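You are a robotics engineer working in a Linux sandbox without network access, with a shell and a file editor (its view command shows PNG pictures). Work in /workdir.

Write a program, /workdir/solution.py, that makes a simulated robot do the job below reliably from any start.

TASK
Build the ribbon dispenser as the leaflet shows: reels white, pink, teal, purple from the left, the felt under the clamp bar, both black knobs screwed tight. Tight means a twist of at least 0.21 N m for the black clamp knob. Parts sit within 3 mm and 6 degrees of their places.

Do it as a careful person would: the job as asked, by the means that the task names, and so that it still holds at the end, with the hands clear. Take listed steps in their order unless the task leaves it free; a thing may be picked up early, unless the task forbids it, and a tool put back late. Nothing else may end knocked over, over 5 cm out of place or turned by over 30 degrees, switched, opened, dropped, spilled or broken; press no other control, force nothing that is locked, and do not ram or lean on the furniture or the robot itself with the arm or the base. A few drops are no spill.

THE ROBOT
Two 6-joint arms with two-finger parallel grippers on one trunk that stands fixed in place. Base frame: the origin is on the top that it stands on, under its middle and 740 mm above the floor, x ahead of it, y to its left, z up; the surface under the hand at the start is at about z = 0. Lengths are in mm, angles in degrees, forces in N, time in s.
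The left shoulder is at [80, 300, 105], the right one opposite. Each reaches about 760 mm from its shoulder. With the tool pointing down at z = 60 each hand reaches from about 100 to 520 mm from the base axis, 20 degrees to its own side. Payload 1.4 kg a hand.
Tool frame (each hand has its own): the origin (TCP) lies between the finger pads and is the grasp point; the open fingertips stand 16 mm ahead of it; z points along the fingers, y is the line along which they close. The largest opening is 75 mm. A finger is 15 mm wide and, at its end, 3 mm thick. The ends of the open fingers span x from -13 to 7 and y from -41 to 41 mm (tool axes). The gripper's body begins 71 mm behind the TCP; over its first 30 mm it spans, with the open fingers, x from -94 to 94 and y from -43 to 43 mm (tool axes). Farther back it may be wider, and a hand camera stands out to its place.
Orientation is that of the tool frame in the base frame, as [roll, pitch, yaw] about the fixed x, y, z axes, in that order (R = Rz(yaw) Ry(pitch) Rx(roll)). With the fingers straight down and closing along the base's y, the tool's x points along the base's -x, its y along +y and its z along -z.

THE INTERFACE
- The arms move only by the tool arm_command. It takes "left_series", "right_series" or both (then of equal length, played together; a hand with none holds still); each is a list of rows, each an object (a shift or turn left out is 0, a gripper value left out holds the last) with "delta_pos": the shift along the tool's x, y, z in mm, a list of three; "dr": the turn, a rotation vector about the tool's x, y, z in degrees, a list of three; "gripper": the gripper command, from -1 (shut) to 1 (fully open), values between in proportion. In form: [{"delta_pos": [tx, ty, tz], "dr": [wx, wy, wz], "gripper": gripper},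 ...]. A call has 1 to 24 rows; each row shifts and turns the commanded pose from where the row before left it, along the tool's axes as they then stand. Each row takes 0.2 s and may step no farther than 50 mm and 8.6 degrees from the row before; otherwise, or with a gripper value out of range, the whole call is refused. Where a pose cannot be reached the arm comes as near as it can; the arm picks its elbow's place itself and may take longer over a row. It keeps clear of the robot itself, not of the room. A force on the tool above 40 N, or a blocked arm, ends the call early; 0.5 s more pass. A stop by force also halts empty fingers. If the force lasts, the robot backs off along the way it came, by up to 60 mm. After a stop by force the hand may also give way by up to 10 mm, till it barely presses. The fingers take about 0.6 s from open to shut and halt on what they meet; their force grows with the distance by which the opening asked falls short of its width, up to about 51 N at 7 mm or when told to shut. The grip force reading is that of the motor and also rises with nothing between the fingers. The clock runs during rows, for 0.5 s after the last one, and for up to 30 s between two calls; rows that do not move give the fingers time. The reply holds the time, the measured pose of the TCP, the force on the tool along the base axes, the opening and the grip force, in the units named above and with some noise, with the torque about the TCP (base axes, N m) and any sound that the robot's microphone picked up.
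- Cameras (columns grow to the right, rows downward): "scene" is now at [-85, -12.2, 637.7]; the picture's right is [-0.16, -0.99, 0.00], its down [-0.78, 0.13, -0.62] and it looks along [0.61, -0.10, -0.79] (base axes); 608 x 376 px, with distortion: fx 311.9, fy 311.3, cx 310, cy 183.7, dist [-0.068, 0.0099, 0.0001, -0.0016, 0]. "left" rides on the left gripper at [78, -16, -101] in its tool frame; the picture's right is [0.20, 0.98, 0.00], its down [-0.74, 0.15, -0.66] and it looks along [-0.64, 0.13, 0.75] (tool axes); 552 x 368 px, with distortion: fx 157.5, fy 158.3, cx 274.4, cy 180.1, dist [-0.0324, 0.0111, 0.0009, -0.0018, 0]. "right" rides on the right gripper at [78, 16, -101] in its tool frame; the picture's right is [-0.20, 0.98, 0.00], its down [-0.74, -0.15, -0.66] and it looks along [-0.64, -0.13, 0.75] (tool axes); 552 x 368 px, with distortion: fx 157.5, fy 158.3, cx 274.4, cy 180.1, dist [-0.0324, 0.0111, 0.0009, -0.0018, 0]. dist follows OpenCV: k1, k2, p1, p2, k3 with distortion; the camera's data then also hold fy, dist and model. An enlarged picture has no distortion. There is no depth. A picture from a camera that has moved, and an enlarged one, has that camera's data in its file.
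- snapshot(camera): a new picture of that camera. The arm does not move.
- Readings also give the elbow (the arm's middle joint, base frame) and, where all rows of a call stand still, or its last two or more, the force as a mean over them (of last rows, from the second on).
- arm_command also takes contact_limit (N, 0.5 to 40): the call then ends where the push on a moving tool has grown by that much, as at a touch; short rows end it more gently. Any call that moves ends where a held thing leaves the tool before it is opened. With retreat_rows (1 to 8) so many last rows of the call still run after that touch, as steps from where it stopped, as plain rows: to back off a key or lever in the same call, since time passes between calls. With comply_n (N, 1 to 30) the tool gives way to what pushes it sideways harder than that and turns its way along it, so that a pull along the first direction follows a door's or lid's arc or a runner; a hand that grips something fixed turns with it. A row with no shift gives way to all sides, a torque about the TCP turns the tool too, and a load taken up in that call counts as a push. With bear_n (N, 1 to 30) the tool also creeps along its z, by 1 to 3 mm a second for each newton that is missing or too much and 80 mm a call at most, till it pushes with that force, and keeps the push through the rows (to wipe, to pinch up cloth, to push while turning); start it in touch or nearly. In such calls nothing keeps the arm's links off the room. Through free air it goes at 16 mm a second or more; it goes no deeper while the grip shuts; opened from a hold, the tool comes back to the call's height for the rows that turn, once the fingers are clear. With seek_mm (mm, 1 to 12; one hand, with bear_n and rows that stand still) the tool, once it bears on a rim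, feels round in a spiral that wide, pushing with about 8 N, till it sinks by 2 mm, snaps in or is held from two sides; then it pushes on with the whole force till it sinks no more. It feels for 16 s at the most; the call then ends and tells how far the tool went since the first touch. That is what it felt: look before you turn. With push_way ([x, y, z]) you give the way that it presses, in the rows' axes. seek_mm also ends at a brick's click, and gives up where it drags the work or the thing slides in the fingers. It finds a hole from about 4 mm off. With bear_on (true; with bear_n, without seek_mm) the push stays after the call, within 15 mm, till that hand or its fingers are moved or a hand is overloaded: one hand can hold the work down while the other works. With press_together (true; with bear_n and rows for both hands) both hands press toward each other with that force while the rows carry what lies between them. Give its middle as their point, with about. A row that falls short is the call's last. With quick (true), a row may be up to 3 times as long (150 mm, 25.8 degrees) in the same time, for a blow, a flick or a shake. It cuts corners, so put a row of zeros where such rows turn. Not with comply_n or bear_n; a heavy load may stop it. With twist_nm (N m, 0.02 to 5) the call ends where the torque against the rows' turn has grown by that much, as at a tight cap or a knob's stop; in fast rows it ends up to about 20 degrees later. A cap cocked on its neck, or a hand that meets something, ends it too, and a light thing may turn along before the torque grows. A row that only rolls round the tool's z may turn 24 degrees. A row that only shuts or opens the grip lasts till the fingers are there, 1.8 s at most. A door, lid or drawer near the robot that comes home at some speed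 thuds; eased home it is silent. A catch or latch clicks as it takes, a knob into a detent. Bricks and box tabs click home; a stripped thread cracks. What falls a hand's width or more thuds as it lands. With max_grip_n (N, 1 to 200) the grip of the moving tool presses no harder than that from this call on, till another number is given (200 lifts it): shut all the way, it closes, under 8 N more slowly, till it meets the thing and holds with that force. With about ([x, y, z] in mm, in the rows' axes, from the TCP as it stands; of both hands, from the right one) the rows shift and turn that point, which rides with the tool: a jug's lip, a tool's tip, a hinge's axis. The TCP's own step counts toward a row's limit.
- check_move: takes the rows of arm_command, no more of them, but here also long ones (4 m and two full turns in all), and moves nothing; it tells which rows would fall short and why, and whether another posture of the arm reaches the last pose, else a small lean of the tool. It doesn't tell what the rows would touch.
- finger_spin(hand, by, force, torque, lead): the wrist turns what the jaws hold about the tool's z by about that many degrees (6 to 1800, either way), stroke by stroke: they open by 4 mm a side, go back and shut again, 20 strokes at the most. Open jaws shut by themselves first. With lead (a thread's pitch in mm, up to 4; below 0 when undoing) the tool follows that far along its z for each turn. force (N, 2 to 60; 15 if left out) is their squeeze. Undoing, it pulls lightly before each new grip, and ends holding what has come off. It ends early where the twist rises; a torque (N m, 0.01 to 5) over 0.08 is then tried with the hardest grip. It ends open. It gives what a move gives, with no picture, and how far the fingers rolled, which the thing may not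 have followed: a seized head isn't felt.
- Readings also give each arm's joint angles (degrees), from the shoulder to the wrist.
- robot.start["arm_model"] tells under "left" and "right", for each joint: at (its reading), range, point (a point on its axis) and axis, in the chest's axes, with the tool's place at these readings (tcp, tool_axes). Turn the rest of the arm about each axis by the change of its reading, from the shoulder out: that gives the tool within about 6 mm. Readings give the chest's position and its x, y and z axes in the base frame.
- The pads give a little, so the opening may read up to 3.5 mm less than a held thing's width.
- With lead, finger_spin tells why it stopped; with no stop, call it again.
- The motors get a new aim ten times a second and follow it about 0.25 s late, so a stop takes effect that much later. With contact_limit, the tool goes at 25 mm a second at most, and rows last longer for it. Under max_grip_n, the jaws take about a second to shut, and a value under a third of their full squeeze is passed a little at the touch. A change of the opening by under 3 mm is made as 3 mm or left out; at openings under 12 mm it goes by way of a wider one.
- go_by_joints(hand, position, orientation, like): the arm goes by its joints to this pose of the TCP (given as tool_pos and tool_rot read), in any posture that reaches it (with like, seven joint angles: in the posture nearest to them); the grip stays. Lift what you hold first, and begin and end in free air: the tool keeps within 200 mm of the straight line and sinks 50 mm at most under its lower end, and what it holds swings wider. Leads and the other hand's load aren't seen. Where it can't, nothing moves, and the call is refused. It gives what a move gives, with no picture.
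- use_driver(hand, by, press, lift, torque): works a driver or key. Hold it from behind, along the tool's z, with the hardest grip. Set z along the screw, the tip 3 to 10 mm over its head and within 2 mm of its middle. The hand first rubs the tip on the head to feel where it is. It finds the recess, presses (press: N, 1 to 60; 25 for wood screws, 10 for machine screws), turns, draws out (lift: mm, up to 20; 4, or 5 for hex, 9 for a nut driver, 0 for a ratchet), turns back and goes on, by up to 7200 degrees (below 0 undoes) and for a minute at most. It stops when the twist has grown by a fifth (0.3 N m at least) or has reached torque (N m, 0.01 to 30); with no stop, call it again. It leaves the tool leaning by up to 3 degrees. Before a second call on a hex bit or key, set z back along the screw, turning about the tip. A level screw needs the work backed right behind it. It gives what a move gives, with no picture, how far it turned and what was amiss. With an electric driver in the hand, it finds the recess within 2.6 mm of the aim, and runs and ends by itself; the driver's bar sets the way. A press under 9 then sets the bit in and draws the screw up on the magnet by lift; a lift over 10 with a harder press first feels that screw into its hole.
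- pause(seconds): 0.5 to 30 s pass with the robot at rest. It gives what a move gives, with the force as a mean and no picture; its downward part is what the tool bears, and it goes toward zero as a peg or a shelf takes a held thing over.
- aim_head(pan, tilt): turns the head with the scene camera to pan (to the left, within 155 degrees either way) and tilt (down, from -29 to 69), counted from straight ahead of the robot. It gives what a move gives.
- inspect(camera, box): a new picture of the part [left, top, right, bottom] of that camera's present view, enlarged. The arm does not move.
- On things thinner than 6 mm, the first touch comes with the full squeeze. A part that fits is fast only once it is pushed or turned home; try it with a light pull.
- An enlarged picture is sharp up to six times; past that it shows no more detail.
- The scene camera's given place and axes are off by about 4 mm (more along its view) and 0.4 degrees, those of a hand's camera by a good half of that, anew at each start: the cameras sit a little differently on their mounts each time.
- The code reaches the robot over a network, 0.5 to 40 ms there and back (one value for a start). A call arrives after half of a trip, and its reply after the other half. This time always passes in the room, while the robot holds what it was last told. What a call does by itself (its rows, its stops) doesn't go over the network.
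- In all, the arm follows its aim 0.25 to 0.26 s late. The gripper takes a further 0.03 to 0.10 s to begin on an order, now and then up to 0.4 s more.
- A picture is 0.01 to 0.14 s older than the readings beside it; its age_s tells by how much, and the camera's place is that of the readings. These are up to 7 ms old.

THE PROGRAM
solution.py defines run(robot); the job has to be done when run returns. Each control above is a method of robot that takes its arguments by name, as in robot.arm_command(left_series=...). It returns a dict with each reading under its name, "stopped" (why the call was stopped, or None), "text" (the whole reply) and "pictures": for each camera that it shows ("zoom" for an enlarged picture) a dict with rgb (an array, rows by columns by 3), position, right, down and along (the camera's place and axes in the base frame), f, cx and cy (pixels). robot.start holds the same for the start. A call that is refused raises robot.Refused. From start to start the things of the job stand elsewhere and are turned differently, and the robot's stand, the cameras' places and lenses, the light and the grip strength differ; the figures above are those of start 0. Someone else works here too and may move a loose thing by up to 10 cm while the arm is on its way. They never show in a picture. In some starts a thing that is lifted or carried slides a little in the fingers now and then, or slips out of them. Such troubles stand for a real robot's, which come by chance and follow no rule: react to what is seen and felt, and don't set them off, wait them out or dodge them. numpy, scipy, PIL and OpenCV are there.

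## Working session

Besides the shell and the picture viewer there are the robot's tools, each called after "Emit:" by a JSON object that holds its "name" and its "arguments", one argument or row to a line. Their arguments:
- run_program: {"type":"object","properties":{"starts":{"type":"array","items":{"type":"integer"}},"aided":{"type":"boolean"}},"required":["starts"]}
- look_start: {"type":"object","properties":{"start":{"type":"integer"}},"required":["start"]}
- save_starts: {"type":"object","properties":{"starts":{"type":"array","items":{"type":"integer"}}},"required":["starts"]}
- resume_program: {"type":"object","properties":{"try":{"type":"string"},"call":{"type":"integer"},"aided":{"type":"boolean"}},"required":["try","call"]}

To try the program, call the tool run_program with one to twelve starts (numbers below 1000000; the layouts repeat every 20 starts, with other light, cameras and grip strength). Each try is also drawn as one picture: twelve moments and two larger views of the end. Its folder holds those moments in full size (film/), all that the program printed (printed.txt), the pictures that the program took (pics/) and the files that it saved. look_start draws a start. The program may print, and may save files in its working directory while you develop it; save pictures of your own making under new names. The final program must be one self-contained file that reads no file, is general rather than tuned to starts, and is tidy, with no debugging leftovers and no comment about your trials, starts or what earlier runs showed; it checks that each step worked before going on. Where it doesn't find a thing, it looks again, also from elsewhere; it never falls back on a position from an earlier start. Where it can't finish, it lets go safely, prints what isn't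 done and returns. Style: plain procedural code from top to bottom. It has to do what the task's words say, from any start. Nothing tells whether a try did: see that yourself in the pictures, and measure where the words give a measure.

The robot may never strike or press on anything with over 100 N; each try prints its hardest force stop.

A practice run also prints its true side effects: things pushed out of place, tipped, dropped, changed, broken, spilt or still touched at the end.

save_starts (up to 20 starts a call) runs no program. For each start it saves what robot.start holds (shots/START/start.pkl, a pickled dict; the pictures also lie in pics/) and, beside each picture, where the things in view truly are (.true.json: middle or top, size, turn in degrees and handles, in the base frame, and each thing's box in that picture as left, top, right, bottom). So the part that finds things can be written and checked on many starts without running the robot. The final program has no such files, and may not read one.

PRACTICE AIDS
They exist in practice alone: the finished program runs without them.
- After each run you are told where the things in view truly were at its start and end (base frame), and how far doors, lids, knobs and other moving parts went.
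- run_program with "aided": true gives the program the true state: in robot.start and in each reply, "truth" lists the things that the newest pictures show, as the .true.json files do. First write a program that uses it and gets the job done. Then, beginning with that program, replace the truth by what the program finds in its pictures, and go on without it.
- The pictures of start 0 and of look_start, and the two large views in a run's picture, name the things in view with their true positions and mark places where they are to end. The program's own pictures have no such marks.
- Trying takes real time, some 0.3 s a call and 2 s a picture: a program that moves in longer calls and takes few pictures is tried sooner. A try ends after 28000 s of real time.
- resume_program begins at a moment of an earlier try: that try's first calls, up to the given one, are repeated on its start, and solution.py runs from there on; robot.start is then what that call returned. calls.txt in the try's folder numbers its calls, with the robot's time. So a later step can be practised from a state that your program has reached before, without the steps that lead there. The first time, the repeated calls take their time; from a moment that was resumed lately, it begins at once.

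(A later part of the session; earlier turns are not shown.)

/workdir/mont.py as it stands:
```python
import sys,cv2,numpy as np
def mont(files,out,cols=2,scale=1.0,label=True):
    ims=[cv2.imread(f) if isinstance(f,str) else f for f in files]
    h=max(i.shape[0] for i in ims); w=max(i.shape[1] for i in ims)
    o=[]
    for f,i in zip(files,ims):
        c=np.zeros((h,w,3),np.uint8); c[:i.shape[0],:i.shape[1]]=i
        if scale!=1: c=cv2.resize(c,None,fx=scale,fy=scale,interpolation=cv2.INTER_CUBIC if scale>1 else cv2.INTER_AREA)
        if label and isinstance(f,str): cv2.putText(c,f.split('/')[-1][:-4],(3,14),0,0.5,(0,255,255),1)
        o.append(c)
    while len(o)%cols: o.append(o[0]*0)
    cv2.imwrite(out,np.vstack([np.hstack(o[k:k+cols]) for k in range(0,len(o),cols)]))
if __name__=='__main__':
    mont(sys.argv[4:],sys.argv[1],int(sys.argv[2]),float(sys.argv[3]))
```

```bash
cd /workdir && cat src/i_find.py src/j_main.py
```

```text
# ---------------------------------------------------------------- finding the things

# A part's colour against the table's: red over green, blue over green and brightness, all as logarithms.
COLOURS = {"base": (0.32, -0.44, -0.42), "rack": (0.14, -0.28, -0.25), "tray": (0.14, -0.28, -0.25),
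           "felt": (-0.56, -0.46, -0.8), "bar": (0.01, 0.02, -0.2), "knob": (0.0, 0.05, -1.35),
           "upright": (0.34, -0.46, -0.8), "white": (0.01, 0.0, -0.05), "pink": (0.57, 0.27, -0.55),
           "teal": (-1.05, 0.04, -1.0), "purple": (0.33, 0.7, -0.65)}

# The ways that a part can rest on a level support, each with the angle after which it looks the same again.
RESTS = {"base": [(pose(), 360)], "rack": [(pose(z=-90), 180)], "tray": [(pose(), 180)],
         "felt": [(pose(), 180)], "bar": [(pose(), 180)],
         "knob": [(pose(), 1), (pose((0, 0, 3), y=28), 360), (pose((-6.5, 0, 13.5), y=90), 180)],
         "upright": [(pose((0, 0, -8)), 180), (pose((0, 39, 5.84), x=90), 360)],
         "reel": [(pose((0, 0, REEL_RADIUS)), 180), (pose((0, 0, 20.5), x=77), 360)]}
OUTLOOKS = [("left", pointing((270, -130, 190), -90, 30), (150, -330)), ("right", pointing((270, 130, 190), 90, 30), (150, 330)),
            ("right", pointing((330, -380, 170), -10, 15), (380, -400)), ("left", pointing((330, 300, 170), 0, 15), (380, 300)),
            ("left", pointing((370, 20, 160), -35, 15), (400, 0))]
TABLE_CELLS = [(x, y) for y in (0, 220, -220, 440, -440) for x in (380, 160)]


def from_above(job, views):
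    """Views from one place, redrawn as if the camera looked straight down, with a pixel for each mm of the table."""
    camera = chained(job["frames"], views[0]["chain"])
    x, y = np.meshgrid(np.arange(-40, 680), np.arange(760, -760, -1))
    table = carry(inv(camera), np.c_[x.ravel(), y.ravel(), np.zeros(x.size)])
    canvas = np.zeros((*x.shape, 3), np.uint8)
    for view in views:
        pixels = np.where(table[:, 2:] > 20, project(view, table), -9).reshape(*x.shape, 2).astype(np.float32)
        cv2.remap(view["rgb"], pixels, None, cv2.INTER_LINEAR, canvas, cv2.BORDER_TRANSPARENT)
    picture = {"rgb": canvas, "f": camera[2, 3], "cx": camera[0, 3] + 40.5, "cy": 760.5 - camera[1, 3]}
    view = make_view(picture, views[0]["chain"] + [inv(camera) @ pose(camera[:3, 3], x=180)])
    red, green, blue = np.log(view["smooth"] + 8).transpose(2, 0, 1)
    tints = np.dstack([red - green, blue - green, (red + green + blue) / 3])
    middle = tints[260:-260:4, 100:480:4][canvas[260:-260:4, 100:480:4].any(axis=2)]
    low, high = np.percentile(middle[:, 2], (65, 92))
    view["tints"] = tints - np.median(middle[(middle[:, 2] >= low) & (middle[:, 2] <= high)], axis=0)
    view["bare"] = 1 / (1 + (np.linalg.norm(view["tints"][:, :, :2], axis=2) / 0.16) ** 4)
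    return view


def likeness(view, name):
    """How well each pixel has the part's colour: the hue counts most, the brightness least."""
    colour = np.array(COLOURS[name.split()[0]], np.float32)
    depth, (u, v) = np.linalg.norm(colour[:2]), unit(colour[:2])
    axes = np.array([(u, v, 0), (-v, u, 0), (0, 0, 1)]).T / (0.1 + 0.35 * depth, 0.1 + 0.12 * depth, 0.45 - 0.25 * colour[2])
    return 1 / (1 + np.sum(((view["tints"] - colour) @ axes.astype(np.float32)) ** 2, axis=2) ** 2)


def pixel_values(image, spots, *layer):
    row, column = (np.clip(spots[..., k] + 0.5, 0, image.shape[-1 - k] - 1).astype(int) for k in (1, 0))
    return image[(*layer, row, column)]


def colour_fit(view, name, alike, outline):
    """How well the inside of an outline has the part's colour. For some, that colour must also end at the outline."""
    if kind_of(name) in ("rack", "tray", "knob"):
        outward = (7 if name not in BOARDS else 10) * unit(outline - outline.mean(axis=-2, keepdims=True))
        around = pixel_values(view["bare"], outline + outward) if name in BOARDS else 1 - pixel_values(alike, outline + outward)
        return np.sqrt(np.minimum(1, 1.7 * np.mean(pixel_values(alike, outline - outward) * around, axis=-1)))
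    trios = np.random.default_rng(0).integers(outline.shape[-2], size=(3, 40))
    return np.sqrt(pixel_values(alike, sum(outline[..., pick, :] for pick in trios) / 3).mean(axis=-1))


def support(job, name, places):
    """The height of the table or board at these places."""
    level = np.zeros(len(places))
    boards = [body_of(job, board) for board in BOARDS if board in job["holder"] and name not in BOARDS]
    for planes, _, _, high in solids_of(job["frames"], boards):
        sides = planes[np.abs(planes[:, 2]) < 0.5]
        level = np.where(np.all(places @ sides[:, :2].T + sides[:, 3] < 0, axis=1), np.maximum(level, high[2]), level)
    return np.where(level > 4, np.maximum(level, BATTEN_TOP), level) if name in THICKNESS else level


def guess_poses(job, view, name, alike, rest, period, centre):
    """For each turn of the resting part, its likeliest place around centre, with a score for its edges and colour."""
    shifts = np.stack(np.meshgrid(*[np.arange(-120.0, 121, 4)] * 2), axis=2).reshape(-1, 2)
    for other in standing(job):
        if other != name and (other in BOARDS) == (name in BOARDS):
            apart = np.linalg.norm(centre + shifts - place_of(job, other)[:2, 3], axis=1)
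            shifts = shifts[apart > (150 if name in BOARDS else 20)]
    shifts = np.c_[shifts, support(job, name, centre + shifts)]
    form, distances, guesses = SHAPES[kind_of(name)], edge_distances(view)[:, 1:-1, 1:-1], []
    size = np.linalg.norm(carry(rest, form["edges"][:, :3])[:, :2], axis=1).max()
    for yaw in np.arange(0, period, np.clip(400 / size, 3, 20)):
        T = pose((*centre, 0), z=yaw) @ rest
        body = make_body(name, form, ["shift", T])
        pixels, normals, weights, slopes = visible_edges({**job["frames"], "shift": pose()}, view, body, [], ["shift"])
        if len(pixels) < 10:
            continue
        pick = np.searchsorted(np.cumsum(weights), np.linspace(0.005, 0.995, 64) * weights.sum())
        pixels, slopes = pixels[pick], slopes[pick, :, :3]
        turn = np.round(np.degrees(np.arctan2(normals[pick, 1], normals[pick, 0])) / 15).astype(int) % 12
        middles = pixels.mean(axis=0) + (shifts @ slopes.mean(axis=0).T)[:, None] + circle(6, count=4)
        likely = shifts if name in BOARDS else shifts[pixel_values(alike, middles).max(axis=1) > 0.3]
        if len(likely):
            outlines = pixels + (likely @ slopes.reshape(-1, 3).T).reshape(len(likely), -1, 2)
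            edges = np.mean(1 / (1 + (pixel_values(distances, outlines, turn) / 3.5) ** 2), axis=1)
            score = edges * colour_fit(view, name, alike, outlines)
            guesses.append((score.max(), moved(T, likely[score.argmax()])))
    return guesses


def judge_pose(job, view, name, alike, T):
    """Refine a guessed pose. Returns how well it then fits (0 to 1), and the pose."""
    frames, others = {**job["frames"], "shift": pose(T[:3, 3])}, scenery(job)
    body, swing = make_body(name, SHAPES[kind_of(name)], ["shift", moved(T, -T[:3, 3])]), 6 if 15 < lean(T) < 80 else 0.3
    spreads = {"shift": np.array([4, 4, 6 if name == "base" else 0.5, swing, swing, 5.0])}
    met = refine(frames, [view], [body], others, spreads, dict(frames))[0][name]
    pixels, _, weights, _ = visible_edges(frames, view, body, others)
    seen = weights.sum() / max(1, visible_edges(frames, view, body, [])[2].sum())
    merit = met * colour_fit(view, name, alike, pixels) * min(1, 0.35 + seen) * (1 - lean(T) / 900) if len(pixels) > 10 else 0.0
    rivals = [body_of(job, n) for n in standing(job) if n != name and (n in BOARDS) == (name in BOARDS)]
    if separation(solids_of(frames, [body]), solids_of(frames, rivals)) < -6:
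        merit = 0.0
    log(job, '   guess', name, round(met, 2), round(seen, 2), round(merit, 2), step_between(pose(), chained(frames, body["chain"])))  # DBG
    return merit, chained(frames, body["chain"])


def locate(job, view, name, cells):
    """How well the part fits at its best pose in a view from above, and that pose."""
    alike, results = likeness(view, name), [(0.0, None)]
    for rest, period in RESTS[kind_of(name)]:
        guesses, chosen = [g for cell in cells for g in guess_poses(job, view, name, alike, rest, period, cell)], []
        for _, T in sorted(guesses, key=lambda guess: -guess[0]):
            if len(chosen) < 4 and all(np.linalg.norm(gap(T, other) * (1, 1, 1, 0.5, 0.5, 0.5)) > 9 for other in chosen):
                chosen.append(T)
        results += [judge_pose(job, view, name, alike, T) for T in chosen]
    return max(results, key=lambda result: result[0])


def survey(job):
    """A sharp view of the whole table from the head, joined from enlarged pictures."""
    width, height = job["whole"]["scene"]["size"]
    boxes = [[int(x * width), int(y * height), int((x + 0.36) * width), int((y + 0.36) * height)]
             for y in (0.29, 0.64) for x in (0.0, 0.32, 0.64)]
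    pictures = [job["robot"].inspect(camera="scene", box=box)["pictures"]["zoom"] for box in boxes]
    return from_above(job, [make_view(picture, ["scene"]) for picture in pictures])


def overview(job, hand, spot):
    """A view from above, taken by a hand's camera."""
    clear_way(job, hand)
    travel(job, hand, spot, 75)
    place_hand(job, hand)
    width, height = job["whole"][hand]["size"]
    boxes = [[int(x * width), 0, int((x + 0.55) * width), int(0.55 * height)] for x in (0.0, 0.45, 0.225)]
    pictures = [job["robot"].inspect(camera=hand, box=box)["pictures"]["zoom"] for box in boxes]
    return from_above(job, [look(job, hand)] + [make_view(picture, job["whole"][hand]["chain"]) for picture in pictures])


def spot_in(job, view, name):
    """Look for a thing in a view from above: where it was, near there, then all over the table. Notes where it lies."""
    frames, least = job["frames"], 0.72 if kind_of(name) in ("knob", "base") else 0.55
    merit, T = judge_pose(job, view, name, likeness(view, name), place_of(job, name)) if name in job["holder"] else (0, None)
    for cells in ([usual_place(job, name)], TABLE_CELLS):
        if merit < least + 0.1:
            merit, T = max((merit, T), locate(job, view, name, cells), key=lambda result: result[0])
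    log(job, 'SPOT', name, round(merit, 2), T is not None and step_between(pose(), T))  # DBG
    if merit > least:
        frames[name], job["holder"][name] = T, None
    return merit > least


def usual_place(job, name):
    """Where to begin looking for a thing: where it was last, else on its board, which lies beside the base."""
    board, side = ("tray", -1) if kind_of(name) in ("tray", "knob", "reel") else ("rack", 1)
    for known in (name, board):
        if known in job["holder"] and (name != "base" or known == name):
            return place_of(job, known)[:2, 3]
    return np.array([300.0, -60]) if name == "base" else carry(job["frames"]["base"], (0, 290 * side, 0))[:2]


def face_table(job):
    """Turn the head to the middle of the table."""
    take_reading(job, job["robot"].aim_head(pan=0, tilt=52))
    picture = job["robot"].snapshot(camera="scene")["pictures"]["scene"]
    job["frames"]["scene"], job["whole"]["scene"] = camera_pose(picture), make_view(picture, ["scene"])


def take_stock(job):
    """With the arms aside, find the base, the boards and the loose parts that the head can see."""
    for hand in SIDE:
        park(job, hand)
    frames, view = job["frames"], survey(job)
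    if spot_in(job, view, "base"):
        frames["scene"] = moved(frames["scene"], (0, 0, -frames["base"][2, 3]))
        frames["base"] = pose((*frames["base"][:2, 3], 0), z=heading(frames["base"]))
    elif "base" not in job["holder"]:
        raise Failed("the base is not to be seen")
    job["lost"] = [name for name in ("rack", "tray", *PARTS) if not job["holder"].get(name) and not spot_in(job, view, name)]
    shot(job, view, [body_of(job, n) for n in job["holder"]], scenery(job))  # DBG


def outlook_over(place):
    """The hand on the side of a place on the table, and a pose from which its camera sees that place."""
    hand = "left" if place[1] > 0 else "right"
    shoulder = np.array([SHOULDER_X, SHOULDER_Y * SIDE[hand]])
    outward = place - shoulder
    spot = shoulder + unit(outward) * np.clip(np.linalg.norm(outward) - 130, 185, 400)
    return hand, pointing((*spot, 160), np.degrees(np.arctan2(outward[1], outward[0])), 10)


def look_from_elsewhere(job, name):
    """Look for a part that the head cannot see with the hands' cameras, from one side after the other."""
    near = usual_place(job, name)
    outlooks = [outlook[:2] for outlook in sorted(OUTLOOKS, key=lambda outlook: np.linalg.norm(outlook[2] - near))]
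    outlooks.insert(1, outlook_over(near))
    for hand, spot in outlooks:
        view = overview(job, hand, spot)
        found = spot_in(job, view, name)
        shot(job, view, [body_of(job, n) for n in job["holder"]], scenery(job))  # DBG
        if found:
            job["lost"].remove(name)
            return
    raise Failed(f"{name} is nowhere to be seen")


# ---------------------------------------------------------------- the job

def get_ready(job):
    """Raise the hands, place their cameras on them, and swing them aside."""
    for hand, side in SIDE.items():
        start = job["frames"][hand]
        move(job, hand, moved(start, (-20, 0, 150 - start[2, 3])))
        for x, y in ((200, 440), (150, 490), (270, 400)):
            move(job, hand, pointing((x, y * side, 150), 0, 12))
            if calibrate_mount(job, hand):
                break
    face_table(job)


def next_of(job, kind):
    """Of the like parts that are not done: the one begun with, else the nearest to the base, else one yet to be found."""
    def distance(name):
        if name in job["lost"]:
            return np.inf
        return 0 if job["holder"][name] else np.linalg.norm(gap(job["frames"]["base"], place_of(job, name))[:3])
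    return min((name for name in PARTS if name.split()[0] == kind and name not in job["done"]), key=distance)


def back_off(job, keep):
    """Draw the hands up out of the work. A part that is still held is kept, or put back where it came from."""
    for hand, arm in job["arms"].items():
        for name in load_of(job, hand):
            if arm["opening"] < 3:
                hand_over(job, name, None)
        if not load_of(job, hand) and arm["opening"] < 42:
            set_grip(job, hand, 42)
        if job["frames"][hand][2, 3] < 135:
            move(job, hand, moved(job["frames"][hand], (0, 0, 45)), stride=8)
        for name in load_of(job, hand):
            if not keep or not grips(job, hand, name):
                set_down(job, name, job["came from"])


def mount(job, kind, seat):
    """Put a part of this kind into its seat. After a mishap, look at everything anew and try again."""
    for attempt in range(7):
        name = next_of(job, kind)
        try:
            if attempt:
                back_off(job, keep=attempt % 2)
                take_stock(job)
                name = next_of(job, kind)
            if name in job["lost"]:
                look_from_elsewhere(job, name)
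            if job["holder"][name] is None:
                take(job, name, seat)
            if job["holder"][name] in SIDE:
                put_in(job, name, seat)
            if kind == "knob":
                screw_down(job, name, seat)
            return name
        except job["mishaps"] as mishap:
            log(job, 'MISHAP', mishap)  # DBG
            for c in ('scene', 'left', 'right'): shot(job, look(job, c), [], [])  # DBG
            checkpoint(job, f'mishap{job["nshot"]}')  # DBG
            print(f"Trying again: {mishap}")
    raise Failed(f"{name} could not be put in")


def check_work(job):
    """With the hands aside, look the dispenser over. A part that has left its seat counts as loose again."""
    for hand in SIDE:
        park(job, hand)
    built = built_up(job)
    unfastened = {name: SEATED for name in built if kind_of(name) in ("upright", "reel")}
    met = fit(job, [look(job, "scene", corners_of(job, *built))], built, {"scene": FINE, **unfastened}, [("scene", built)])
    log(job, 'WORK', {k: round(float(v), 2) for k, v in met.items()})  # DBG
    for name in unfastened:
        if met[name] < 0.3:
            hand_over(job, name, None)
            del job["done"][name]


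def build(job):
    """Take the steps that are not done, in the leaflet's order."""
    for step, (kind, seat) in enumerate(STEPS):
        if step not in job["done"].values():
            name = mount(job, kind, seat)
            job["done"][name], job["frames"][name] = step, seat
            checkpoint(job, name.replace(' ', ''))  # DBG


def give_up(job):
    """Put down what is held and take the hands away from the work."""
    try:
        back_off(job, keep=False)
        for hand in SIDE:
            park(job, hand)
    except job["mishaps"] as mishap:
        print("While making room:", mishap)
        for hand in SIDE:
            set_grip(job, hand, 60)


def run(robot):
    job = begin(robot)
    try:
        get_ready(job)
        for _ in range(3):
            take_stock(job)
            build(job)
            check_work(job)
            if len(job["done"]) == len(PARTS):
                break
    except job["mishaps"] as mishap:
        log(job, 'FAILED', mishap)  # DBG
        print("Stopped:", mishap)
        give_up(job)
    undone = [name for name in PARTS if name not in job["done"]]
    print("Not done: " + ", ".join(undone) if undone else "The dispenser is built.")
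```

```bash
cd /workdir && cat show.sh && W=170 ./show.sh "MISHAP|PLAN|FINAL|MISS|HELD|CHECKPOINT" runs/033_start69 | sed -n '/CHECKPOINT upright/,$p' | awk '/PLAN white/{f=1} f' | head -70; grep FINAL runs/033_start69/log.txt
```

```text
#!/bin/bash
# usage: show.sh pattern [dir]
d=${2:-$(ls -d /workdir/runs/* | tail -1)}; echo $d; grep -E "$1" $d/log.txt | cut -c1-${W:-150}
 673.5 PLAN white 0.0 right tilt 25 pick [  0.83 -24.99   3.83]
 693.1 HELD white [ 0.65  0.2   0.08  0.5  -0.53  0.4 ]
 701.0 MISS [-1.52 -1.09 -2.58 -1.02  0.71  0.67] 1.4 hover 0
 703.6 MISS [-0.57 -1.81 -0.67  0.37 -0.06 -0.26] 1.4 hover 0
 706.1 MISS [ 0.84  1.03  3.78  0.43 -0.48 -0.32] 1.1 hover 0
 708.7 MISS [-0.32 -0.54 -1.81  0.01  0.24  0.33] 0.5 hover 0
 712.2 MISS [-1.2   1.15 -1.65 -0.4   0.11 -0.11] -1.6 dip 0
 714.4 MISS [ 1.5  -0.71 21.    0.02 -0.34 -0.61] 21.1 lower 0
 716.0 MISS [ 0.55  0.17 11.66  0.02 -0.16 -0.25] 11.7 lower 0
 717.5 MISS [ 0.7   0.6   4.64  0.02 -0.19 -0.08] 4.7 lower 0
 720.4 FINAL white [ 0.42  1.29 -0.23  0.    0.   -0.42] 0.85
 720.4 CHECKPOINT white
 720.4 PLAN pink 0.0 right tilt 25 pick [  0.51 -25.     2.18]
 734.7 HELD pink [ 0.03  0.23  1.68  0.78 -0.43  0.03]
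 743.3 MISS [ 1.    0.46 -4.25 -0.99  0.48  0.19] 0.5 hover 0
 746.2 MISS [-0.42 -1.1  -1.06 -0.03  0.37  0.03] 0.9 hover 0
 749.8 MISS [ 0.19  1.79  5.45  0.5  -0.4  -0.22] 5.5 dip 0
 755.1 MISS [ 1.3   0.18 -0.69 -0.07  0.27 -0.06] 0.8 hover 0
 758.7 MISS [ 0.07  4.1   5.64  0.45 -0.77  0.15] 5.8 dip 0
 764.1 MISS [-0.64 -0.7  -4.71 -0.36  0.51 -0.07] 0.7 hover 0
 767.0 MISS [-0.72  0.78  0.4   0.15  0.13  0.01] 0.7 hover 0
 770.6 MISS [ 0.43  5.52  5.    0.63 -0.31  0.16] 5.1 dip 0
 776.4 MISS [-1.01 -0.33 -1.56 -0.13  0.44 -0.37] 0.8 hover 0
 780.0 MISS [ 0.49  4.67  5.23  0.59 -0.42  0.05] 5.3 dip 0
 785.4 MISS [-1.23  0.58 -1.76 -0.04  0.47 -0.1 ] 1.0 hover 0
 789.0 MISS [ 0.68  4.34  5.37  0.29 -0.97 -0.19] 5.5 dip 0
 794.5 MISS [ 0.42  0.79 -1.44 -0.12  0.27  0.3 ] 0.7 hover 0
 798.1 MISS [ 0.02  2.75  5.06  0.58 -0.28 -0.09] 5.1 dip 0
 803.4 MISS [-0.81 -0.5  -3.36 -0.56  0.3   0.07] 0.6 hover 0
 806.3 MISS [-0.31  0.52 -0.31  0.04  0.2  -0.08] 0.5 hover 0
 809.9 MISS [ 0.61  2.41  5.46  0.48 -0.38  0.12] 5.5 dip 0
 815.5 MISS [ 0.24  0.48 -2.41 -0.03  0.34 -0.12] 0.4 hover 0
 819.1 MISS [ 1.04  2.63  5.08  0.18 -0.07 -0.13] 5.1 dip 0
 821.9 MISHAP pink does not go in
 821.9 CHECKPOINT mishap256
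 848.3 MISS [-1.33  0.04 -3.48 -0.95  0.27  0.31] 1.0 hover 0
 851.2 MISS [-0.29 -0.15 -0.2   0.42  0.19  0.22] 0.2 hover 0
 854.8 MISS [ 0.55  3.53  5.52  0.56 -0.74 -0.21] 5.6 dip 0
 860.3 MISS [-1.33 -0.86 -1.    0.14  0.41  0.08] 1.0 hover 0
 863.0 MISS [-0.59  0.85 -2.38 -0.18  0.21  0.22] 0.7 hover 0
 866.5 MISS [ 0.62  4.13  5.43  0.66 -0.51 -0.03] 5.5 dip 0
 872.1 MISS [-0.71 -1.16 -2.72 -0.61  0.45  0.03] 1.2 hover 0
 875.0 MISS [-0.06 -0.75  0.66  0.14 -0.1  -0.02] 0.6 hover 0
 878.5 MISS [ 0.49  4.07  5.42  0.37 -0.47  0.04] 5.5 dip 0
 884.1 MISS [ 0.39  0.5  -0.08  0.21  0.14  0.  ] 0.5 hover 0
 887.6 MISS [ 0.12  4.27  5.51  0.8  -0.78  0.17] 5.6 dip 0
 893.2 MISS [-1.24 -2.1  -4.44 -0.31  0.97 -0.29] 1.9 hover 0
 896.1 MISS [ 0.56  0.94  0.53  0.07 -0.03 -0.01] 0.8 hover 0
 899.6 MISS [ 0.71  2.8   5.5   0.47 -0.96  0.05] 5.7 dip 0
 905.4 MISS [-1.27  0.49 -3.04 -0.11  0.55 -0.03] 1.0 hover 0
 908.1 MISS [ 0.1   0.03  0.97 -0.07 -0.23  0.01] 0.1 hover 0
 911.9 MISS [ 1.53  2.57  5.46  0.37 -0.53 -0.04] 5.5 dip 0
 917.4 MISS [-0.67 -0.08 -1.44 -0.02  0.34  0.05] 0.5 hover 0
 921.2 MISS [ 0.73  2.73  5.58  0.39 -0.59  0.22] 5.7 dip 0
 926.5 MISS [-0.39  1.59 -4.29 -0.44  0.23 -0.07] 1.2 hover 0
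 929.4 MISS [-1.02  0.74  0.39  0.18  0.32  0.33] 0.8 hover 0
 933.0 MISS [ 0.83  2.22  5.33  0.4  -0.78 -0.11] 5.5 dip 0
 936.1 MISHAP pink does not go in
 936.1 CHECKPOINT mishap292
 949.8 PLAN pink 0.0 right tilt 25 pick [  0.03 -25.21   2.02]
 972.6 HELD pink [-1.21 -0.01  0.03  0.06  0.27 -0.24]
 981.1 MISS [-0.25 -1.71 -1.95 -1.26  0.47  0.36] 1.9 hover 0
 983.6 MISS [ 0.18 -2.18 -2.14  0.01  0.38 -0.09] 1.8 hover 0
 986.0 MISS [ 0.98 -0.53  0.89  0.08  0.06 -0.05] 0.6 hover 0
 989.8 MISS [ 0.24  4.74  5.72  0.7  -0.96  0.12] 5.9 dip 0
 995.3 MISS [-2.06  0.41 -1.89 -0.27  0.58 -0.16] 1.5 hover 0
 998.0 MISS [-0.78  0.62 -2.18  0.02  0.38 -0.07] 0.6 hover 0
1001.5 MISS [ 0.42  3.38  5.76  0.07 -0.78  0.02] 5.9 dip 0
1006.9 MISS [-1.83  1.25 -1.56 -0.01  0.36 -0.03] 1.3 hover 0
1009.5 MISS [-1.13  0.88 -1.74  0.08 -0.04  0.09] 0.8 hover 0
  71.9 FINAL felt [-0.01  0.18 -0.33 -0.06 -0.82  0.09] 0.91
 121.4 FINAL bar [ 0.02 -0.67 -0.21 -0.07 -0.68  0.23] 0.97
 157.2 FINAL knob 1 [ 0.03  0.04  5.61 -0.18  0.06 -0.  ] 0.89
 165.8 FINAL knob 1 [-0.31  0.14  5.16 -0.41 -0.15  0.  ] 0.85
 178.1 FINAL knob 1 [-0.41  0.18  4.76 -0.48 -0.06 -0.  ] 0.84
 190.1 FINAL knob 1 [-0.45  0.19  4.15 -0.53 -0.04 -0.  ] 0.78
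 201.1 FINAL knob 1 [-0.31  0.22  3.79 -0.72  0.06 -0.  ] 0.81
 212.2 FINAL knob 1 [-0.42  0.1   3.19 -0.66  0.09  0.  ] 0.8
 222.3 FINAL knob 1 [-0.3   0.13  2.87 -0.85  0.01  0.  ] 0.76
 232.6 FINAL knob 1 [-0.15  0.19  2.4  -0.98  0.03 -0.  ] 0.77
 243.5 FINAL knob 1 [-0.18  0.06  2.   -1.04 -0.25  0.  ] 0.82
 254.7 FINAL knob 1 [-0.13  0.13  1.57 -1.04 -0.37 -0.  ] 0.83
 264.8 FINAL knob 1 [-0.23  0.05  1.05 -1.12 -0.69 -0.  ] 0.74
 275.0 FINAL knob 1 [-0.17  0.12  0.57 -1.26 -0.82 -0.01] 0.73
 286.6 FINAL knob 1 [-0.16  0.17 -0.07 -1.27 -0.89 -0.01] 0.58
 300.9 FINAL knob 1 [-0.25  0.01 -0.84 -0.96 -0.72 -0.01] 0.81
 309.8 FINAL knob 1 [-0.25  0.07 -0.85 -1.   -0.69 -0.01] 0.61
 341.9 FINAL knob 2 [0.05 0.1  5.59 0.19 0.06 0.  ] 0.94
 351.1 FINAL knob 2 [-0.27 -0.09  5.95  0.1   0.   -0.  ] 0.87
 363.7 FINAL knob 2 [-0.43  0.02  5.33 -0.04 -0.27 -0.  ] 0.95
 375.0 FINAL knob 2 [-0.32 -0.32  5.14 -0.33 -0.45 -0.  ] 0.94
 387.2 FINAL knob 2 [-0.34 -0.23  4.47 -0.3  -0.31 -0.  ] 0.92
 398.7 FINAL knob 2 [-0.35 -0.26  4.06 -0.31 -0.33 -0.  ] 0.93
 409.8 FINAL knob 2 [-0.35 -0.36  3.56 -0.41 -0.4  -0.  ] 0.9
 421.3 FINAL knob 2 [-0.38 -0.32  3.07 -0.53 -0.25 -0.  ] 0.88
 431.6 FINAL knob 2 [-0.37 -0.31  2.54 -0.86 -0.33 -0.  ] 0.89
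 442.0 FINAL knob 2 [-0.29 -0.27  2.12 -1.02 -0.41 -0.  ] 0.9
 452.4 FINAL knob 2 [-0.28 -0.33  1.53 -1.44 -0.6  -0.  ] 0.81
 463.6 FINAL knob 2 [-0.29 -0.44  1.19 -1.69 -0.73 -0.01] 0.8
 473.4 FINAL knob 2 [-0.22 -0.4   0.57 -1.44 -0.59 -0.01] 0.73
 483.6 FINAL knob 2 [-0.22 -0.44  0.18 -1.11 -0.32 -0.01] 0.81
 495.1 FINAL knob 2 [-0.46 -0.32  0.23 -0.79 -0.4  -0.  ] 0.75
 531.7 FINAL upright 5 [ 0.26  0.27 -0.53 -0.03  0.58 -0.04] 0.86
 573.7 FINAL upright 4 [-0.05  0.17 -0.77 -0.1   0.04  0.03] 0.83
 609.8 FINAL upright 3 [ 0.1   0.13 -0.77  0.03  0.68  0.08] 0.87
 645.4 FINAL upright 1 [-0.21 -0.07 -0.41  0.07  0.4  -0.4 ] 0.9
 673.5 FINAL upright 2 [ 0.24 -0.32  0.25  0.06 -0.01  0.01] 0.9
 720.4 FINAL white [ 0.42  1.29 -0.23  0.    0.   -0.42] 0.85
```

```bash
cd /workdir && ls runs/033_start69/o | tail -3; grep -n "shot\|MISS\|PLAN" runs/033_start69/log.txt | awk '/PLAN pink/{f=1} f' | head -40
```

```text
492.pkl
493.jpg
493.pkl
1095: 720.4 PLAN pink 0.0 right tilt 25 pick [  0.51 -25.     2.18]
1099: 726.0    shot 220
1101: 726.0    shot 221
1105: 728.6    shot 222
1110: 731.5    shot 223
1115: 734.7    shot 224
1120: 739.8    shot 225
1122: 739.8    shot 226
1124: 739.8    shot 227
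1127: 743.3    shot 228
1128: 743.3 MISS [ 1.    0.46 -4.25 -0.99  0.48  0.19] 0.5 hover 0
1131: 746.2    shot 229
1132: 746.2 MISS [-0.42 -1.1  -1.06 -0.03  0.37  0.03] 0.9 hover 0
1137: 749.8    shot 230
1138: 749.8 MISS [ 0.19  1.79  5.45  0.5  -0.4  -0.22] 5.5 dip 0
1141: 752.6    shot 231
1144: 755.1    shot 232
1145: 755.1 MISS [ 1.3   0.18 -0.69 -0.07  0.27 -0.06] 0.8 hover 0
1150: 758.7    shot 233
1151: 758.7 MISS [ 0.07  4.1   5.64  0.45 -0.77  0.15] 5.8 dip 0
1154: 761.6    shot 234
1157: 764.1    shot 235
1158: 764.1 MISS [-0.64 -0.7  -4.71 -0.36  0.51 -0.07] 0.7 hover 0
1161: 767.0    shot 236
1162: 767.0 MISS [-0.72  0.78  0.4   0.15  0.13  0.01] 0.7 hover 0
1167: 770.6    shot 237
1168: 770.6 MISS [ 0.43  5.52  5.    0.63 -0.31  0.16] 5.1 dip 0
1171: 773.7    shot 238
1174: 776.4    shot 239
1175: 776.4 MISS [-1.01 -0.33 -1.56 -0.13  0.44 -0.37] 0.8 hover 0
1180: 780.0    shot 240
1181: 780.0 MISS [ 0.49  4.67  5.23  0.59 -0.42  0.05] 5.3 dip 0
1184: 782.9    shot 241
1187: 785.4    shot 242
1188: 785.4 MISS [-1.23  0.58 -1.76 -0.04  0.47 -0.1 ] 1.0 hover 0
1193: 789.0    shot 243
1194: 789.0 MISS [ 0.68  4.34  5.37  0.29 -0.97 -0.19] 5.5 dip 0
1197: 791.9    shot 244
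1200: 794.5    shot 245
1201: 794.5 MISS [ 0.42  0.79 -1.44 -0.12  0.27  0.3 ] 0.7 hover 0
```

```bash
cd /workdir && python3 mont.py /tmp/m.png 2 1.4 runs/033_start69/o/229.jpg runs/033_start69/o/230.jpg runs/033_start69/o/233.jpg runs/033_start69/o/237.jpg; sed -n 1129,1152p runs/033_start69/log.txt | cut -c1-260
```

```text
 746.2 send right 9 at [346.41 -94.65 145.23] lag [ 3.43 -2.12  2.86  0.27 -0.62 -2.  ] F [-2.2, -3.4, -3.0] w 29.4  ["right joints allow a turn about the tool's z of: [80.0, -160.0]"]
 746.2 fit {'base': 0.83, 'felt': 0.49, 'bar': 1.0, 'knob 1': 0.0, 'knob 2': 0.29, 'upright 1': 0.42, 'upright 2': 0.85, 'upright 3': 0.87, 'upright 4': 0.89, 'upright 5': 0.83, 'white': 0.72, 'pink': 0.94} right: [-0.46 -0.84  0.05  0.07  0.02  0.08] +-[0.48 
 746.2    shot 229
 746.2 MISS [-0.42 -1.1  -1.06 -0.03  0.37  0.03] 0.9 hover 0
 747.7 send right 2 at [347.24 -96.   139.45] lag [ 3.29 -0.77  2.68  0.08 -0.54 -1.82] F [2.1, 1.0, 0.8] w 29.4  ["right joints allow a turn about the tool's z of: [80.0, -160.0]"]
 748.6 send right 2 at [ 347.07 -100.59  138.98] lag [ 3.38 -2.07  2.64  0.08 -0.44 -1.51] F [1.9, 1.6, -0.2] w 29.4  ["right joints allow a turn about the tool's z of: [80.0, -160.0]"]
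 749.8 send right 3 at [ 347.46 -101.11  135.58] lag [ 3.05 -1.48 -2.79 -0.15 -0.21 -1.53] F [1.6, 1.1, 3.5] w 29.4  ["right joints allow a turn about the tool's z of: [80.0, -160.0]"]
 749.8 fit {'base': 0.97, 'felt': 0.62, 'bar': 1.0, 'knob 1': 0.0, 'knob 2': 0.38, 'upright 1': 0.4, 'upright 2': 0.83, 'upright 3': 0.88, 'upright 4': 0.91, 'upright 5': 0.88, 'white': 0.75, 'pink': 0.96} right: [ 0.46  1.09  0.05 -0.15  0.12 -0.13] +-[0.45 0
 749.8    shot 230
 749.8 MISS [ 0.19  1.79  5.45  0.5  -0.4  -0.22] 5.5 dip 0
 752.6 send right 9 at [345.04 -95.98 147.95] lag [ 4.83 -0.52  0.16 -0.03 -0.07 -1.75] F [-1.0, -1.5, -0.1] w 29.4  ["right joints allow a turn about the tool's z of: [80.0, -160.0]"]
 752.6 fit {'base': 0.95, 'felt': 0.5, 'bar': 1.0, 'knob 1': 0.0, 'knob 2': 0.44, 'upright 1': 0.41, 'upright 2': 0.81, 'upright 3': 0.86, 'upright 4': 0.9, 'upright 5': 0.86, 'white': 0.74, 'pink': 0.96} right: [-0.78 -0.99 -0.18  0.14 -0.14  0.17] +-[0.49 0.
 752.6    shot 231
 755.1 send right 7 at [349.38 -95.18 145.79] lag [ 2.61  0.02  0.74  0.03 -0.28 -1.6 ] F [-0.5, -0.1, 2.4] w 29.4  ["right joints allow a turn about the tool's z of: [80.0, -160.0]"]
 755.1 fit {'base': 0.85, 'felt': 0.24, 'bar': 1.0, 'knob 1': 0.0, 'knob 2': 0.15, 'upright 1': 0.36, 'upright 2': 0.79, 'upright 3': 0.86, 'upright 4': 0.9, 'upright 5': 0.84, 'white': 0.72, 'pink': 0.92} right: [ 0.8   0.91 -0.19 -0.07  0.02 -0.13] +-[0.49 0
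 755.1    shot 232
 755.1 MISS [ 1.3   0.18 -0.69 -0.07  0.27 -0.06] 0.8 hover 0
 756.6 send right 2 at [345.91 -93.39 137.91] lag [ 3.89 -1.13  2.03  0.17 -0.67 -1.87] F [3.0, 0.8, 0.8] w 29.4  ["right joints allow a turn about the tool's z of: [80.0, -160.0]"]
 757.6 send right 2 at [345.27 -97.25 137.93] lag [ 4.44 -3.19  1.54  0.19 -0.47 -1.67] F [0.9, 1.3, -0.5] w 29.4  ["right joints allow a turn about the tool's z of: [80.0, -160.0]"]
 758.7 send right 3 at [346.37 -97.37 136.3 ] lag [ 3.37 -3.03 -5.58 -0.42  0.42 -1.67] F [2.6, 0.3, 4.3] w 29.4  ["right joints allow a turn about the tool's z of: [80.0, -160.0]"]
 758.7 fit {'base': 0.97, 'felt': 0.48, 'bar': 1.0, 'knob 1': 0.0, 'knob 2': 0.28, 'upright 1': 0.47, 'upright 2': 0.82, 'upright 3': 0.87, 'upright 4': 0.91, 'upright 5': 0.88, 'white': 0.74, 'pink': 0.97} right: [-0.39 -0.43  0.22  0.01  0.05  0.04] +-[0.44 
 758.7    shot 233
 758.7 MISS [ 0.07  4.1   5.64  0.45 -0.77  0.15] 5.8 dip 0
 761.6 send right 9 at [347.75 -94.24 148.51] lag [ 3.91 -0.38 -2.06 -0.21  0.05 -1.82] F [1.0, -0.5, 0.5] w 29.4  ["right joints allow a turn about the tool's z of: [80.0, -160.0]"]
```

View /tmp/m.png

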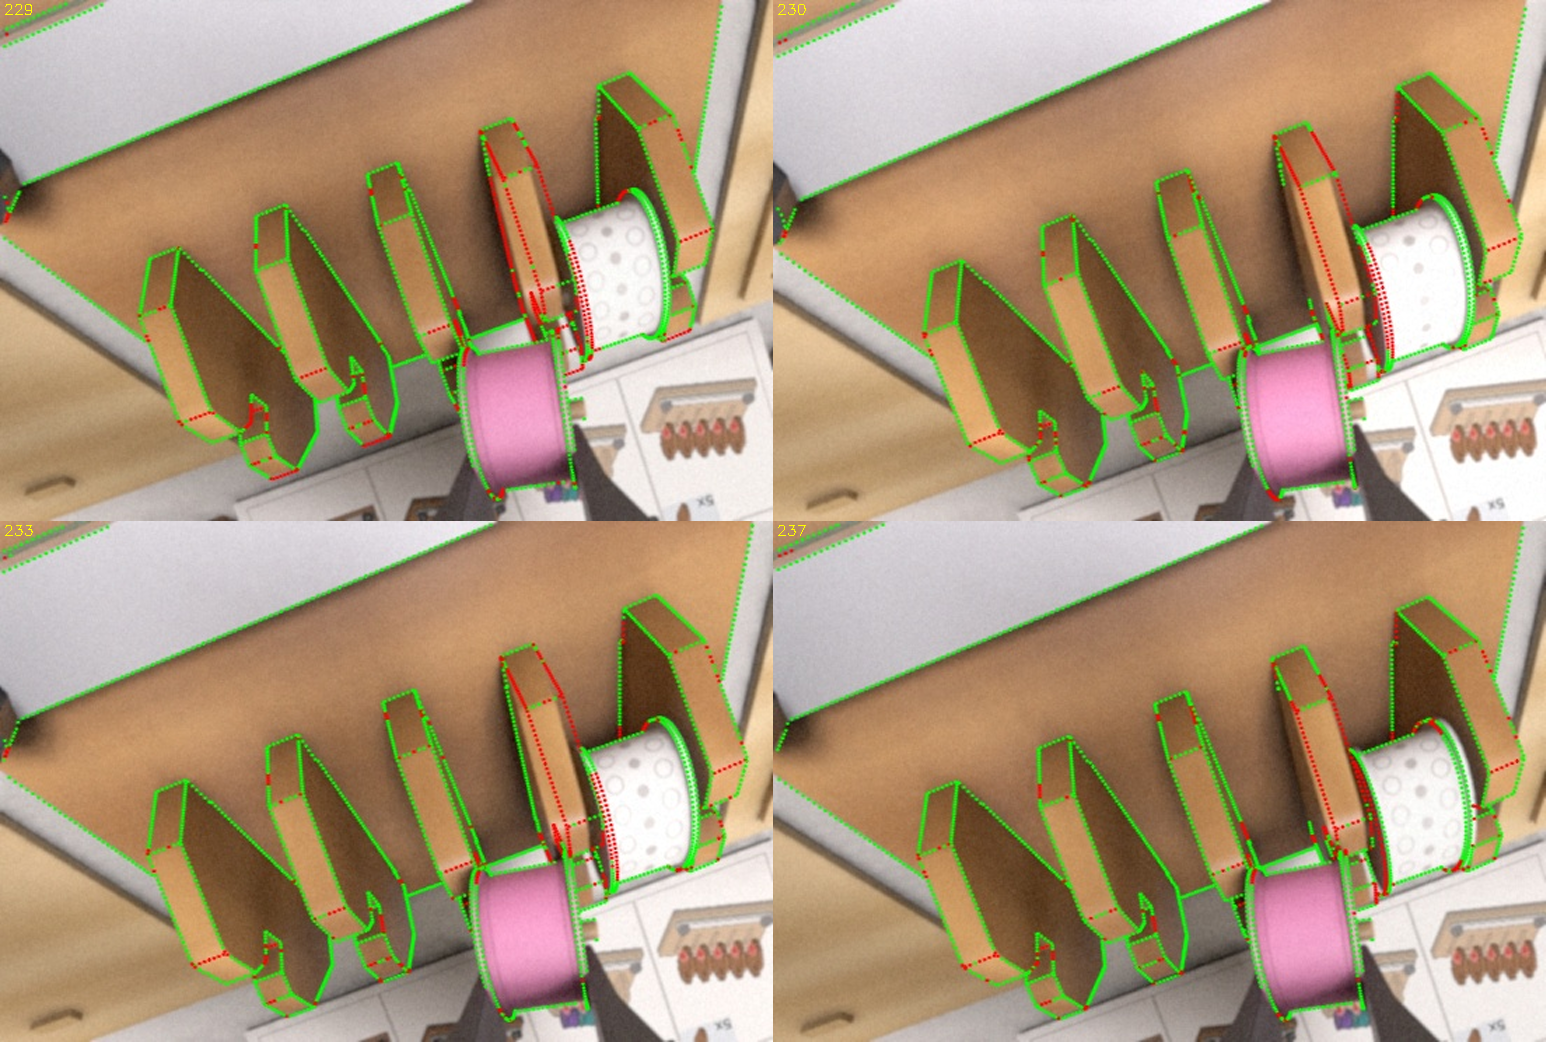

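```bash
cd /workdir && awk '$1>=615 && $1<=680' runs/033_start67/log.txt | cut -c1-215 | sed 's/\["left joints allow a turn about the tool.s z of: /[/' | head -70
```

```text
 615.0 send left 7 at [ 352.46 -154.85   93.12] lag [ 1.53 -1.92  6.87 -0.64 -0.74 -0.67] F [6.9, -12.7, 3.3] w 11.2  [[20.0, -60.0]"]
 615.0 fit {'base': 0.95, 'felt': 0.0, 'bar': 1.0, 'knob 1': 0.0, 'knob 2': 0.6, 'upright 4': 0.87} left: [-0.19  0.57  0.67 -0.07 -0.04 -0.06] +-[0.17 0.19 0.44 0.16 0.2  0.1 ] slip: [-0.02  0.03 -0.01 -0.01 -0.   
 615.0    shot 207
 615.0 MISS [-0.96 -0.2   0.78 -0.31  0.13 -0.03] 1.4 hover 0
 616.4 send left 3 at [ 354.39 -153.93   85.72] lag [ 0.95 -2.36  3.62 -0.49 -0.76 -0.76] F [0.8, -1.3, -0.6] w 11.2  [[30.0, -60.0]"]
 616.4 fit {'base': 0.99, 'felt': 0.0, 'bar': 1.0, 'knob 1': 0.0, 'knob 2': 0.88, 'upright 4': 0.87} left: [ 0.19 -0.57 -0.85  0.08  0.03 -0.01] +-[0.2  0.21 0.45 0.16 0.21 0.1 ] slip: [-0.03 -0.01  0.11 -0.03  0.16
 616.4    shot 208
 616.4 MISS [-0.29 -0.32  3.76 -0.2   0.22  0.06] 3.9 dip 0
 617.4 send left 1 at [ 353.48 -154.57   81.78] lag [ 1.2  -2.17  4.41 -0.51 -0.67 -0.81] F [-0.1, 0.5, -0.9] w 11.2  [[30.0, -60.0]"]
 617.4 fit {'base': 0.97, 'felt': 0.0, 'bar': 1.0, 'knob 1': 0.0, 'knob 2': 0.79, 'upright 4': 0.92} left: [-0.54  0.55  0.74 -0.01  0.04 -0.03] +-[0.19 0.19 0.43 0.15 0.2  0.1 ] slip: [ 0.02  0.   -0.09 -0.01 -0.16
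 617.4    shot 209
 617.4 MISS [ 0.79  0.42 -0.99  0.03 -0.22  0.07] -0.9 dip 0
 618.8 send left 3 at [ 354.44 -154.05   75.86] lag [ 0.89 -2.22  1.8  -0.44 -0.43 -0.65] F [5.9, -14.6, 4.3] w 11.2  [[50.0, -60.0]"]
 618.8 fit {'base': 1.0, 'felt': 0.0, 'bar': 1.0, 'knob 1': 0.0, 'knob 2': 0.94, 'upright 4': 0.91} left: [ 0.52 -0.21 -0.07 -0.1  -0.04  0.05] +-[0.2  0.19 0.39 0.14 0.2  0.1 ] slip: [ 0.2  -0.03  0.09  0.    0.29 
 618.8    shot 210
 618.8 MISS [ 0.15 -0.02 -0.13 -0.12 -0.07  0.03] -0.1 lower 0
 620.4 grip left 20.5 -> 20.2 0.0 F [-0.4, 2.1, -1.0] 
 621.9 send left 5 at [ 354.72 -151.13  109.56] lag [-0.38 -1.5   7.   -0.71 -0.43 -0.51] F [0.2, -0.8, -0.3] w 20.2  [[30.0, -60.0]"]
 621.9 fit {'base': 1.0, 'felt': 0.0, 'bar': 1.0, 'knob 1': 0.0, 'knob 2': 0.0, 'upright 4': 0.84} left: [ 0.47 -0.68 -0.55  0.06 -0.02  0.05] +-[0.36 0.23 0.56 0.18 0.24 0.14] upright 4: [ 0.15  0.02 -1.27 -0.07  0
 621.9    shot 211
 621.9 FINAL upright 4 [ 0.15  0.02 -1.27 -0.07  0.39  0.05] 0.84
 621.9 CHECKPOINT upright4
 621.9 PLAN upright 5 0.0 left tilt 25 pick [ -1.18 -24.96  -5.49]
 621.9 travel left z 125 125 clear 19.5 room 3.3
 626.2 send left 17 at [405.43 195.   114.79] lag [ 3.51 -2.69  0.42 -0.79 -0.28 -0.6 ] F [2.4, -2.1, 3.1] w 28.1  [[140.0, -100.0]"]
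 626.2 fit {'base': 0.33, 'rack': 1.0, 'tray': 0.0, 'felt': 0.0, 'bar': 0.0, 'knob 1': 0.0, 'knob 2': 0.0, 'upright 1': 0.84, 'upright 2': 0.88, 'upright 3': 0.87, 'upright 4': 0.0, 'upright 5': 0.88, 'white': 0.0, 
 626.2    shot 212
 626.2 fit {'base': 0.0, 'rack': 1.0, 'tray': 0.0, 'felt': 0.0, 'bar': 0.0, 'knob 1': 0.0, 'knob 2': 0.0, 'upright 1': 0.93, 'upright 2': 0.87, 'upright 3': 0.42, 'upright 4': 0.0, 'upright 5': 0.91, 'white': 0.0, '
 626.2    shot 213
 628.2 send left 4 at [409.35 190.81  94.83] lag [ 3.66 -1.94 -3.5  -0.39  0.21 -0.81] F [0.5, -0.6, 1.7] w 28.1  [[140.0, -100.0]"]
 628.9 send left 1 at [409.65 190.81  89.63] lag [ 3.44 -1.03 -2.3  -0.24  0.27 -0.63] F [-6.8, 2.7, -1.4] w 28.1  [[140.0, -100.0]"]
 628.9 fit {'base': 0.0, 'rack': 1.0, 'tray': 0.0, 'felt': 0.0, 'bar': 0.0, 'knob 1': 0.0, 'knob 2': 0.0, 'upright 1': 0.81, 'upright 2': 0.82, 'upright 3': 0.5, 'upright 4': 0.0, 'upright 5': 0.91, 'white': 0.0, 'p
 628.9    shot 214
 630.3 send left 3 at [410.25 192.38  69.36] lag [ 2.62 -1.93 -2.67 -0.11  0.24 -0.58] F [0.5, -1.4, 1.9] w 28.1  [[140.0, -100.0]"]
 631.0 send left 1 at [409.26 192.59  68.15] lag [ 2.64 -2.97 -1.88 -0.06  0.02 -0.56] F [5.6, -2.7, 2.8] w 28.1  [[140.0, -100.0]"]
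 631.8 send left 1 at [408.75 191.61  68.15] lag [ 3.15 -3.03 -1.07 -0.38 -0.12 -0.4 ] F [-1.2, 1.2, -1.2] w 28.1  [[140.0, -100.0]"]
 631.8 fit {'base': 0.0, 'rack': 1.0, 'tray': 0.0, 'felt': 0.0, 'bar': 0.0, 'knob 1': 0.0, 'knob 2': 0.0, 'upright 1': 0.82, 'upright 2': 0.87, 'upright 3': 0.43, 'upright 4': 0.0, 'upright 5': 0.85, 'white': 0.0, '
 631.8    shot 215
 632.8 send left 1 at [408.3  191.31  68.26] lag [ 2.98 -3.17  1.15 -0.3  -0.4  -0.46] F [7.0, -1.9, 1.3] w 28.1  [[140.0, -100.0]"]
 633.5 send left 1 at [407.49 190.32  69.55] lag [ 3.63 -2.33  2.08 -0.22 -0.57 -0.42] F [1.0, 0.4, -0.8] w 28.1  [[140.0, -100.0]"]
 634.4 send left 1 at [407.38 190.42  70.95] lag [ 4.4  -1.59  1.61 -0.14 -0.65 -0.37] F [7.1, -2.2, 0.6] w 28.1  [[140.0, -100.0]"]
 634.4 GRIP upright 5 [ 0.57 -0.67 -0.77  0.09  0.09  0.01]
 635.3 grip left 0 -> 11.3 55.9 F [1.1, -0.6, 0.4] 
 636.6 send left 4 at [405.91 192.08  97.19] lag [ 5.8  -3.19  5.31 -0.48 -0.97 -0.63] F [-0.3, 0.5, -2.4] w 11.3  [[140.0, -100.0]"]
 636.6 fit {'upright 5': 0.84} slip: [ 0.    0.11  1.76 -0.07  0.51 -0.01] +-[0.3  0.19 0.61 0.16 0.71 0.21]
 636.6    shot 216
 636.6 HELD upright 5 [-0.01  0.05 -2.36 -0.03  0.83 -0.2 ]
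 636.6 travel left z 112 112 clear 23.2 room 5.2
 640.8 send left 17 at [ 353.13 -103.33  118.66] lag [ -1.27  -7.51 -14.6   -1.06   1.74  -0.44] F [-6.5, 10.0, 0.2] w 11.2  [[20.0, -60.0]"]
 640.8 fit {'upright 5': 0.55} slip: [-3.17 -0.53  1.64 -1.17 -7.15 -0.36] +-[0.51 0.25 1.69 0.22 1.22 0.29]
 640.8    shot 217
 640.8 fit {'base': 0.98, 'rack': 0.54, 'tray': 1.0, 'felt': 0.0, 'bar': 1.0, 'knob 1': 0.64, 'knob 2': 0.0, 'upright 1': 0.76, 'upright 2': 0.86, 'upright 3': 0.49, 'upright 4': 0.81, 'white': 0.54, 'pink': 0.0, 't
 640.8    shot 218
 640.8 fit {'base': 0.98, 'felt': 0.0, 'bar': 0.06, 'knob 1': 0.0, 'knob 2': 0.0, 'upright 4': 0.88, 'upright 5': 0.61} left: [ 0.09  0.12  0.29 -0.09 -0.14 -0.06] +-[0.32 0.25 0.35 0.15 0.24 0.11] slip: [ 0.23 -0.0
 640.8    shot 219
 643.9 send left 8 at [364.51 -99.43 113.51] lag [-17.06 -18.37 -34.74  -0.95   5.91  -1.2 ] F [-4.9, 8.8, 7.4] w 11.2  [[10.0, -60.0]"]
 643.9 fit {'base': 0.99, 'felt': 0.0, 'bar': 0.0, 'knob 1': 0.0, 'knob 2': 0.0, 'upright 4': 0.86, 'upright 5': 0.58} left: [-2.28  0.98 -0.41 -0.04 -0.24 -0.21] +-[0.34 0.25 0.37 0.15 0.25 0.11] slip: [-0.46 -0.01
 643.9    shot 220
 643.9 MISS [23.99 11.7  20.45 -0.04 -5.1   0.91] 34.4 hover 0
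 646.7 send left 10 at [363.84 -98.84 113.97] lag [-32.72 -29.59 -55.18  -1.39   9.34  -2.29] F [3.9, 4.1, 17.7] w 11.2  [[40.0, -60.0]"]
 646.7 fit {'base': 1.0, 'felt': 0.0, 'bar': 0.0, 'knob 1': 0.0, 'knob 2': 0.0, 'upright 4': 0.88, 'upright 5': 0.6} left: [-1.28  1.11 -0.35 -0.13 -0.23 -0.05] +-[0.35 0.25 0.37 0.15 0.25 0.11] slip: [ 0.16 -0.02  
 646.7    shot 221
 646.7 MISS [21.69 10.28 20.5  -1.92 -4.55  0.82] 31.1 hover 0
 649.5 send left 10 at [ 355.4  -111.25   98.81] lag [-39.51 -28.94 -60.39  -0.69  10.85  -2.27] F [0.3, 7.7, 16.9] w 11.2  [[10.0, -60.0]"]
 649.5 fit {'base': 1.0, 'felt': 0.0, 'bar': 1.0, 'knob 1': 0.0, 'knob 2': 0.0, 'upright 4': 0.89, 'upright 5': 0.53} left: [-0.66  0.08  0.09 -0.04 -0.08 -0.11] +-[0.32 0.25 0.33 0.15 0.25 0.11] slip: [-0.26  0.08 
 649.5    shot 222
 649.5 MISS [ 7.18 -1.36  5.89 -0.44  0.56  0.14] 10.3 hover 0
 651.8 send left 7 at [ 353.91 -110.98   98.84] lag [-45.22 -28.18 -66.08   0.13  10.87  -2.82] F [3.3, 6.1, 19.8] w 11.2  [[20.0, -60.0]"]
 651.8 fit {'base': 1.0, 'felt': 0.0, 'bar': 1.0, 'knob 1': 0.0, 'knob 2': 0.0, 'upright 4': 0.81, 'upright 5': 0.6} left: [-0.43  0.34  0.06 -0.04 -0.02 -0.04] +-[0.32 0.25 0.34 0.15 0.25 0.11] slip: [-0.69  0.   -
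 651.8    shot 223
```

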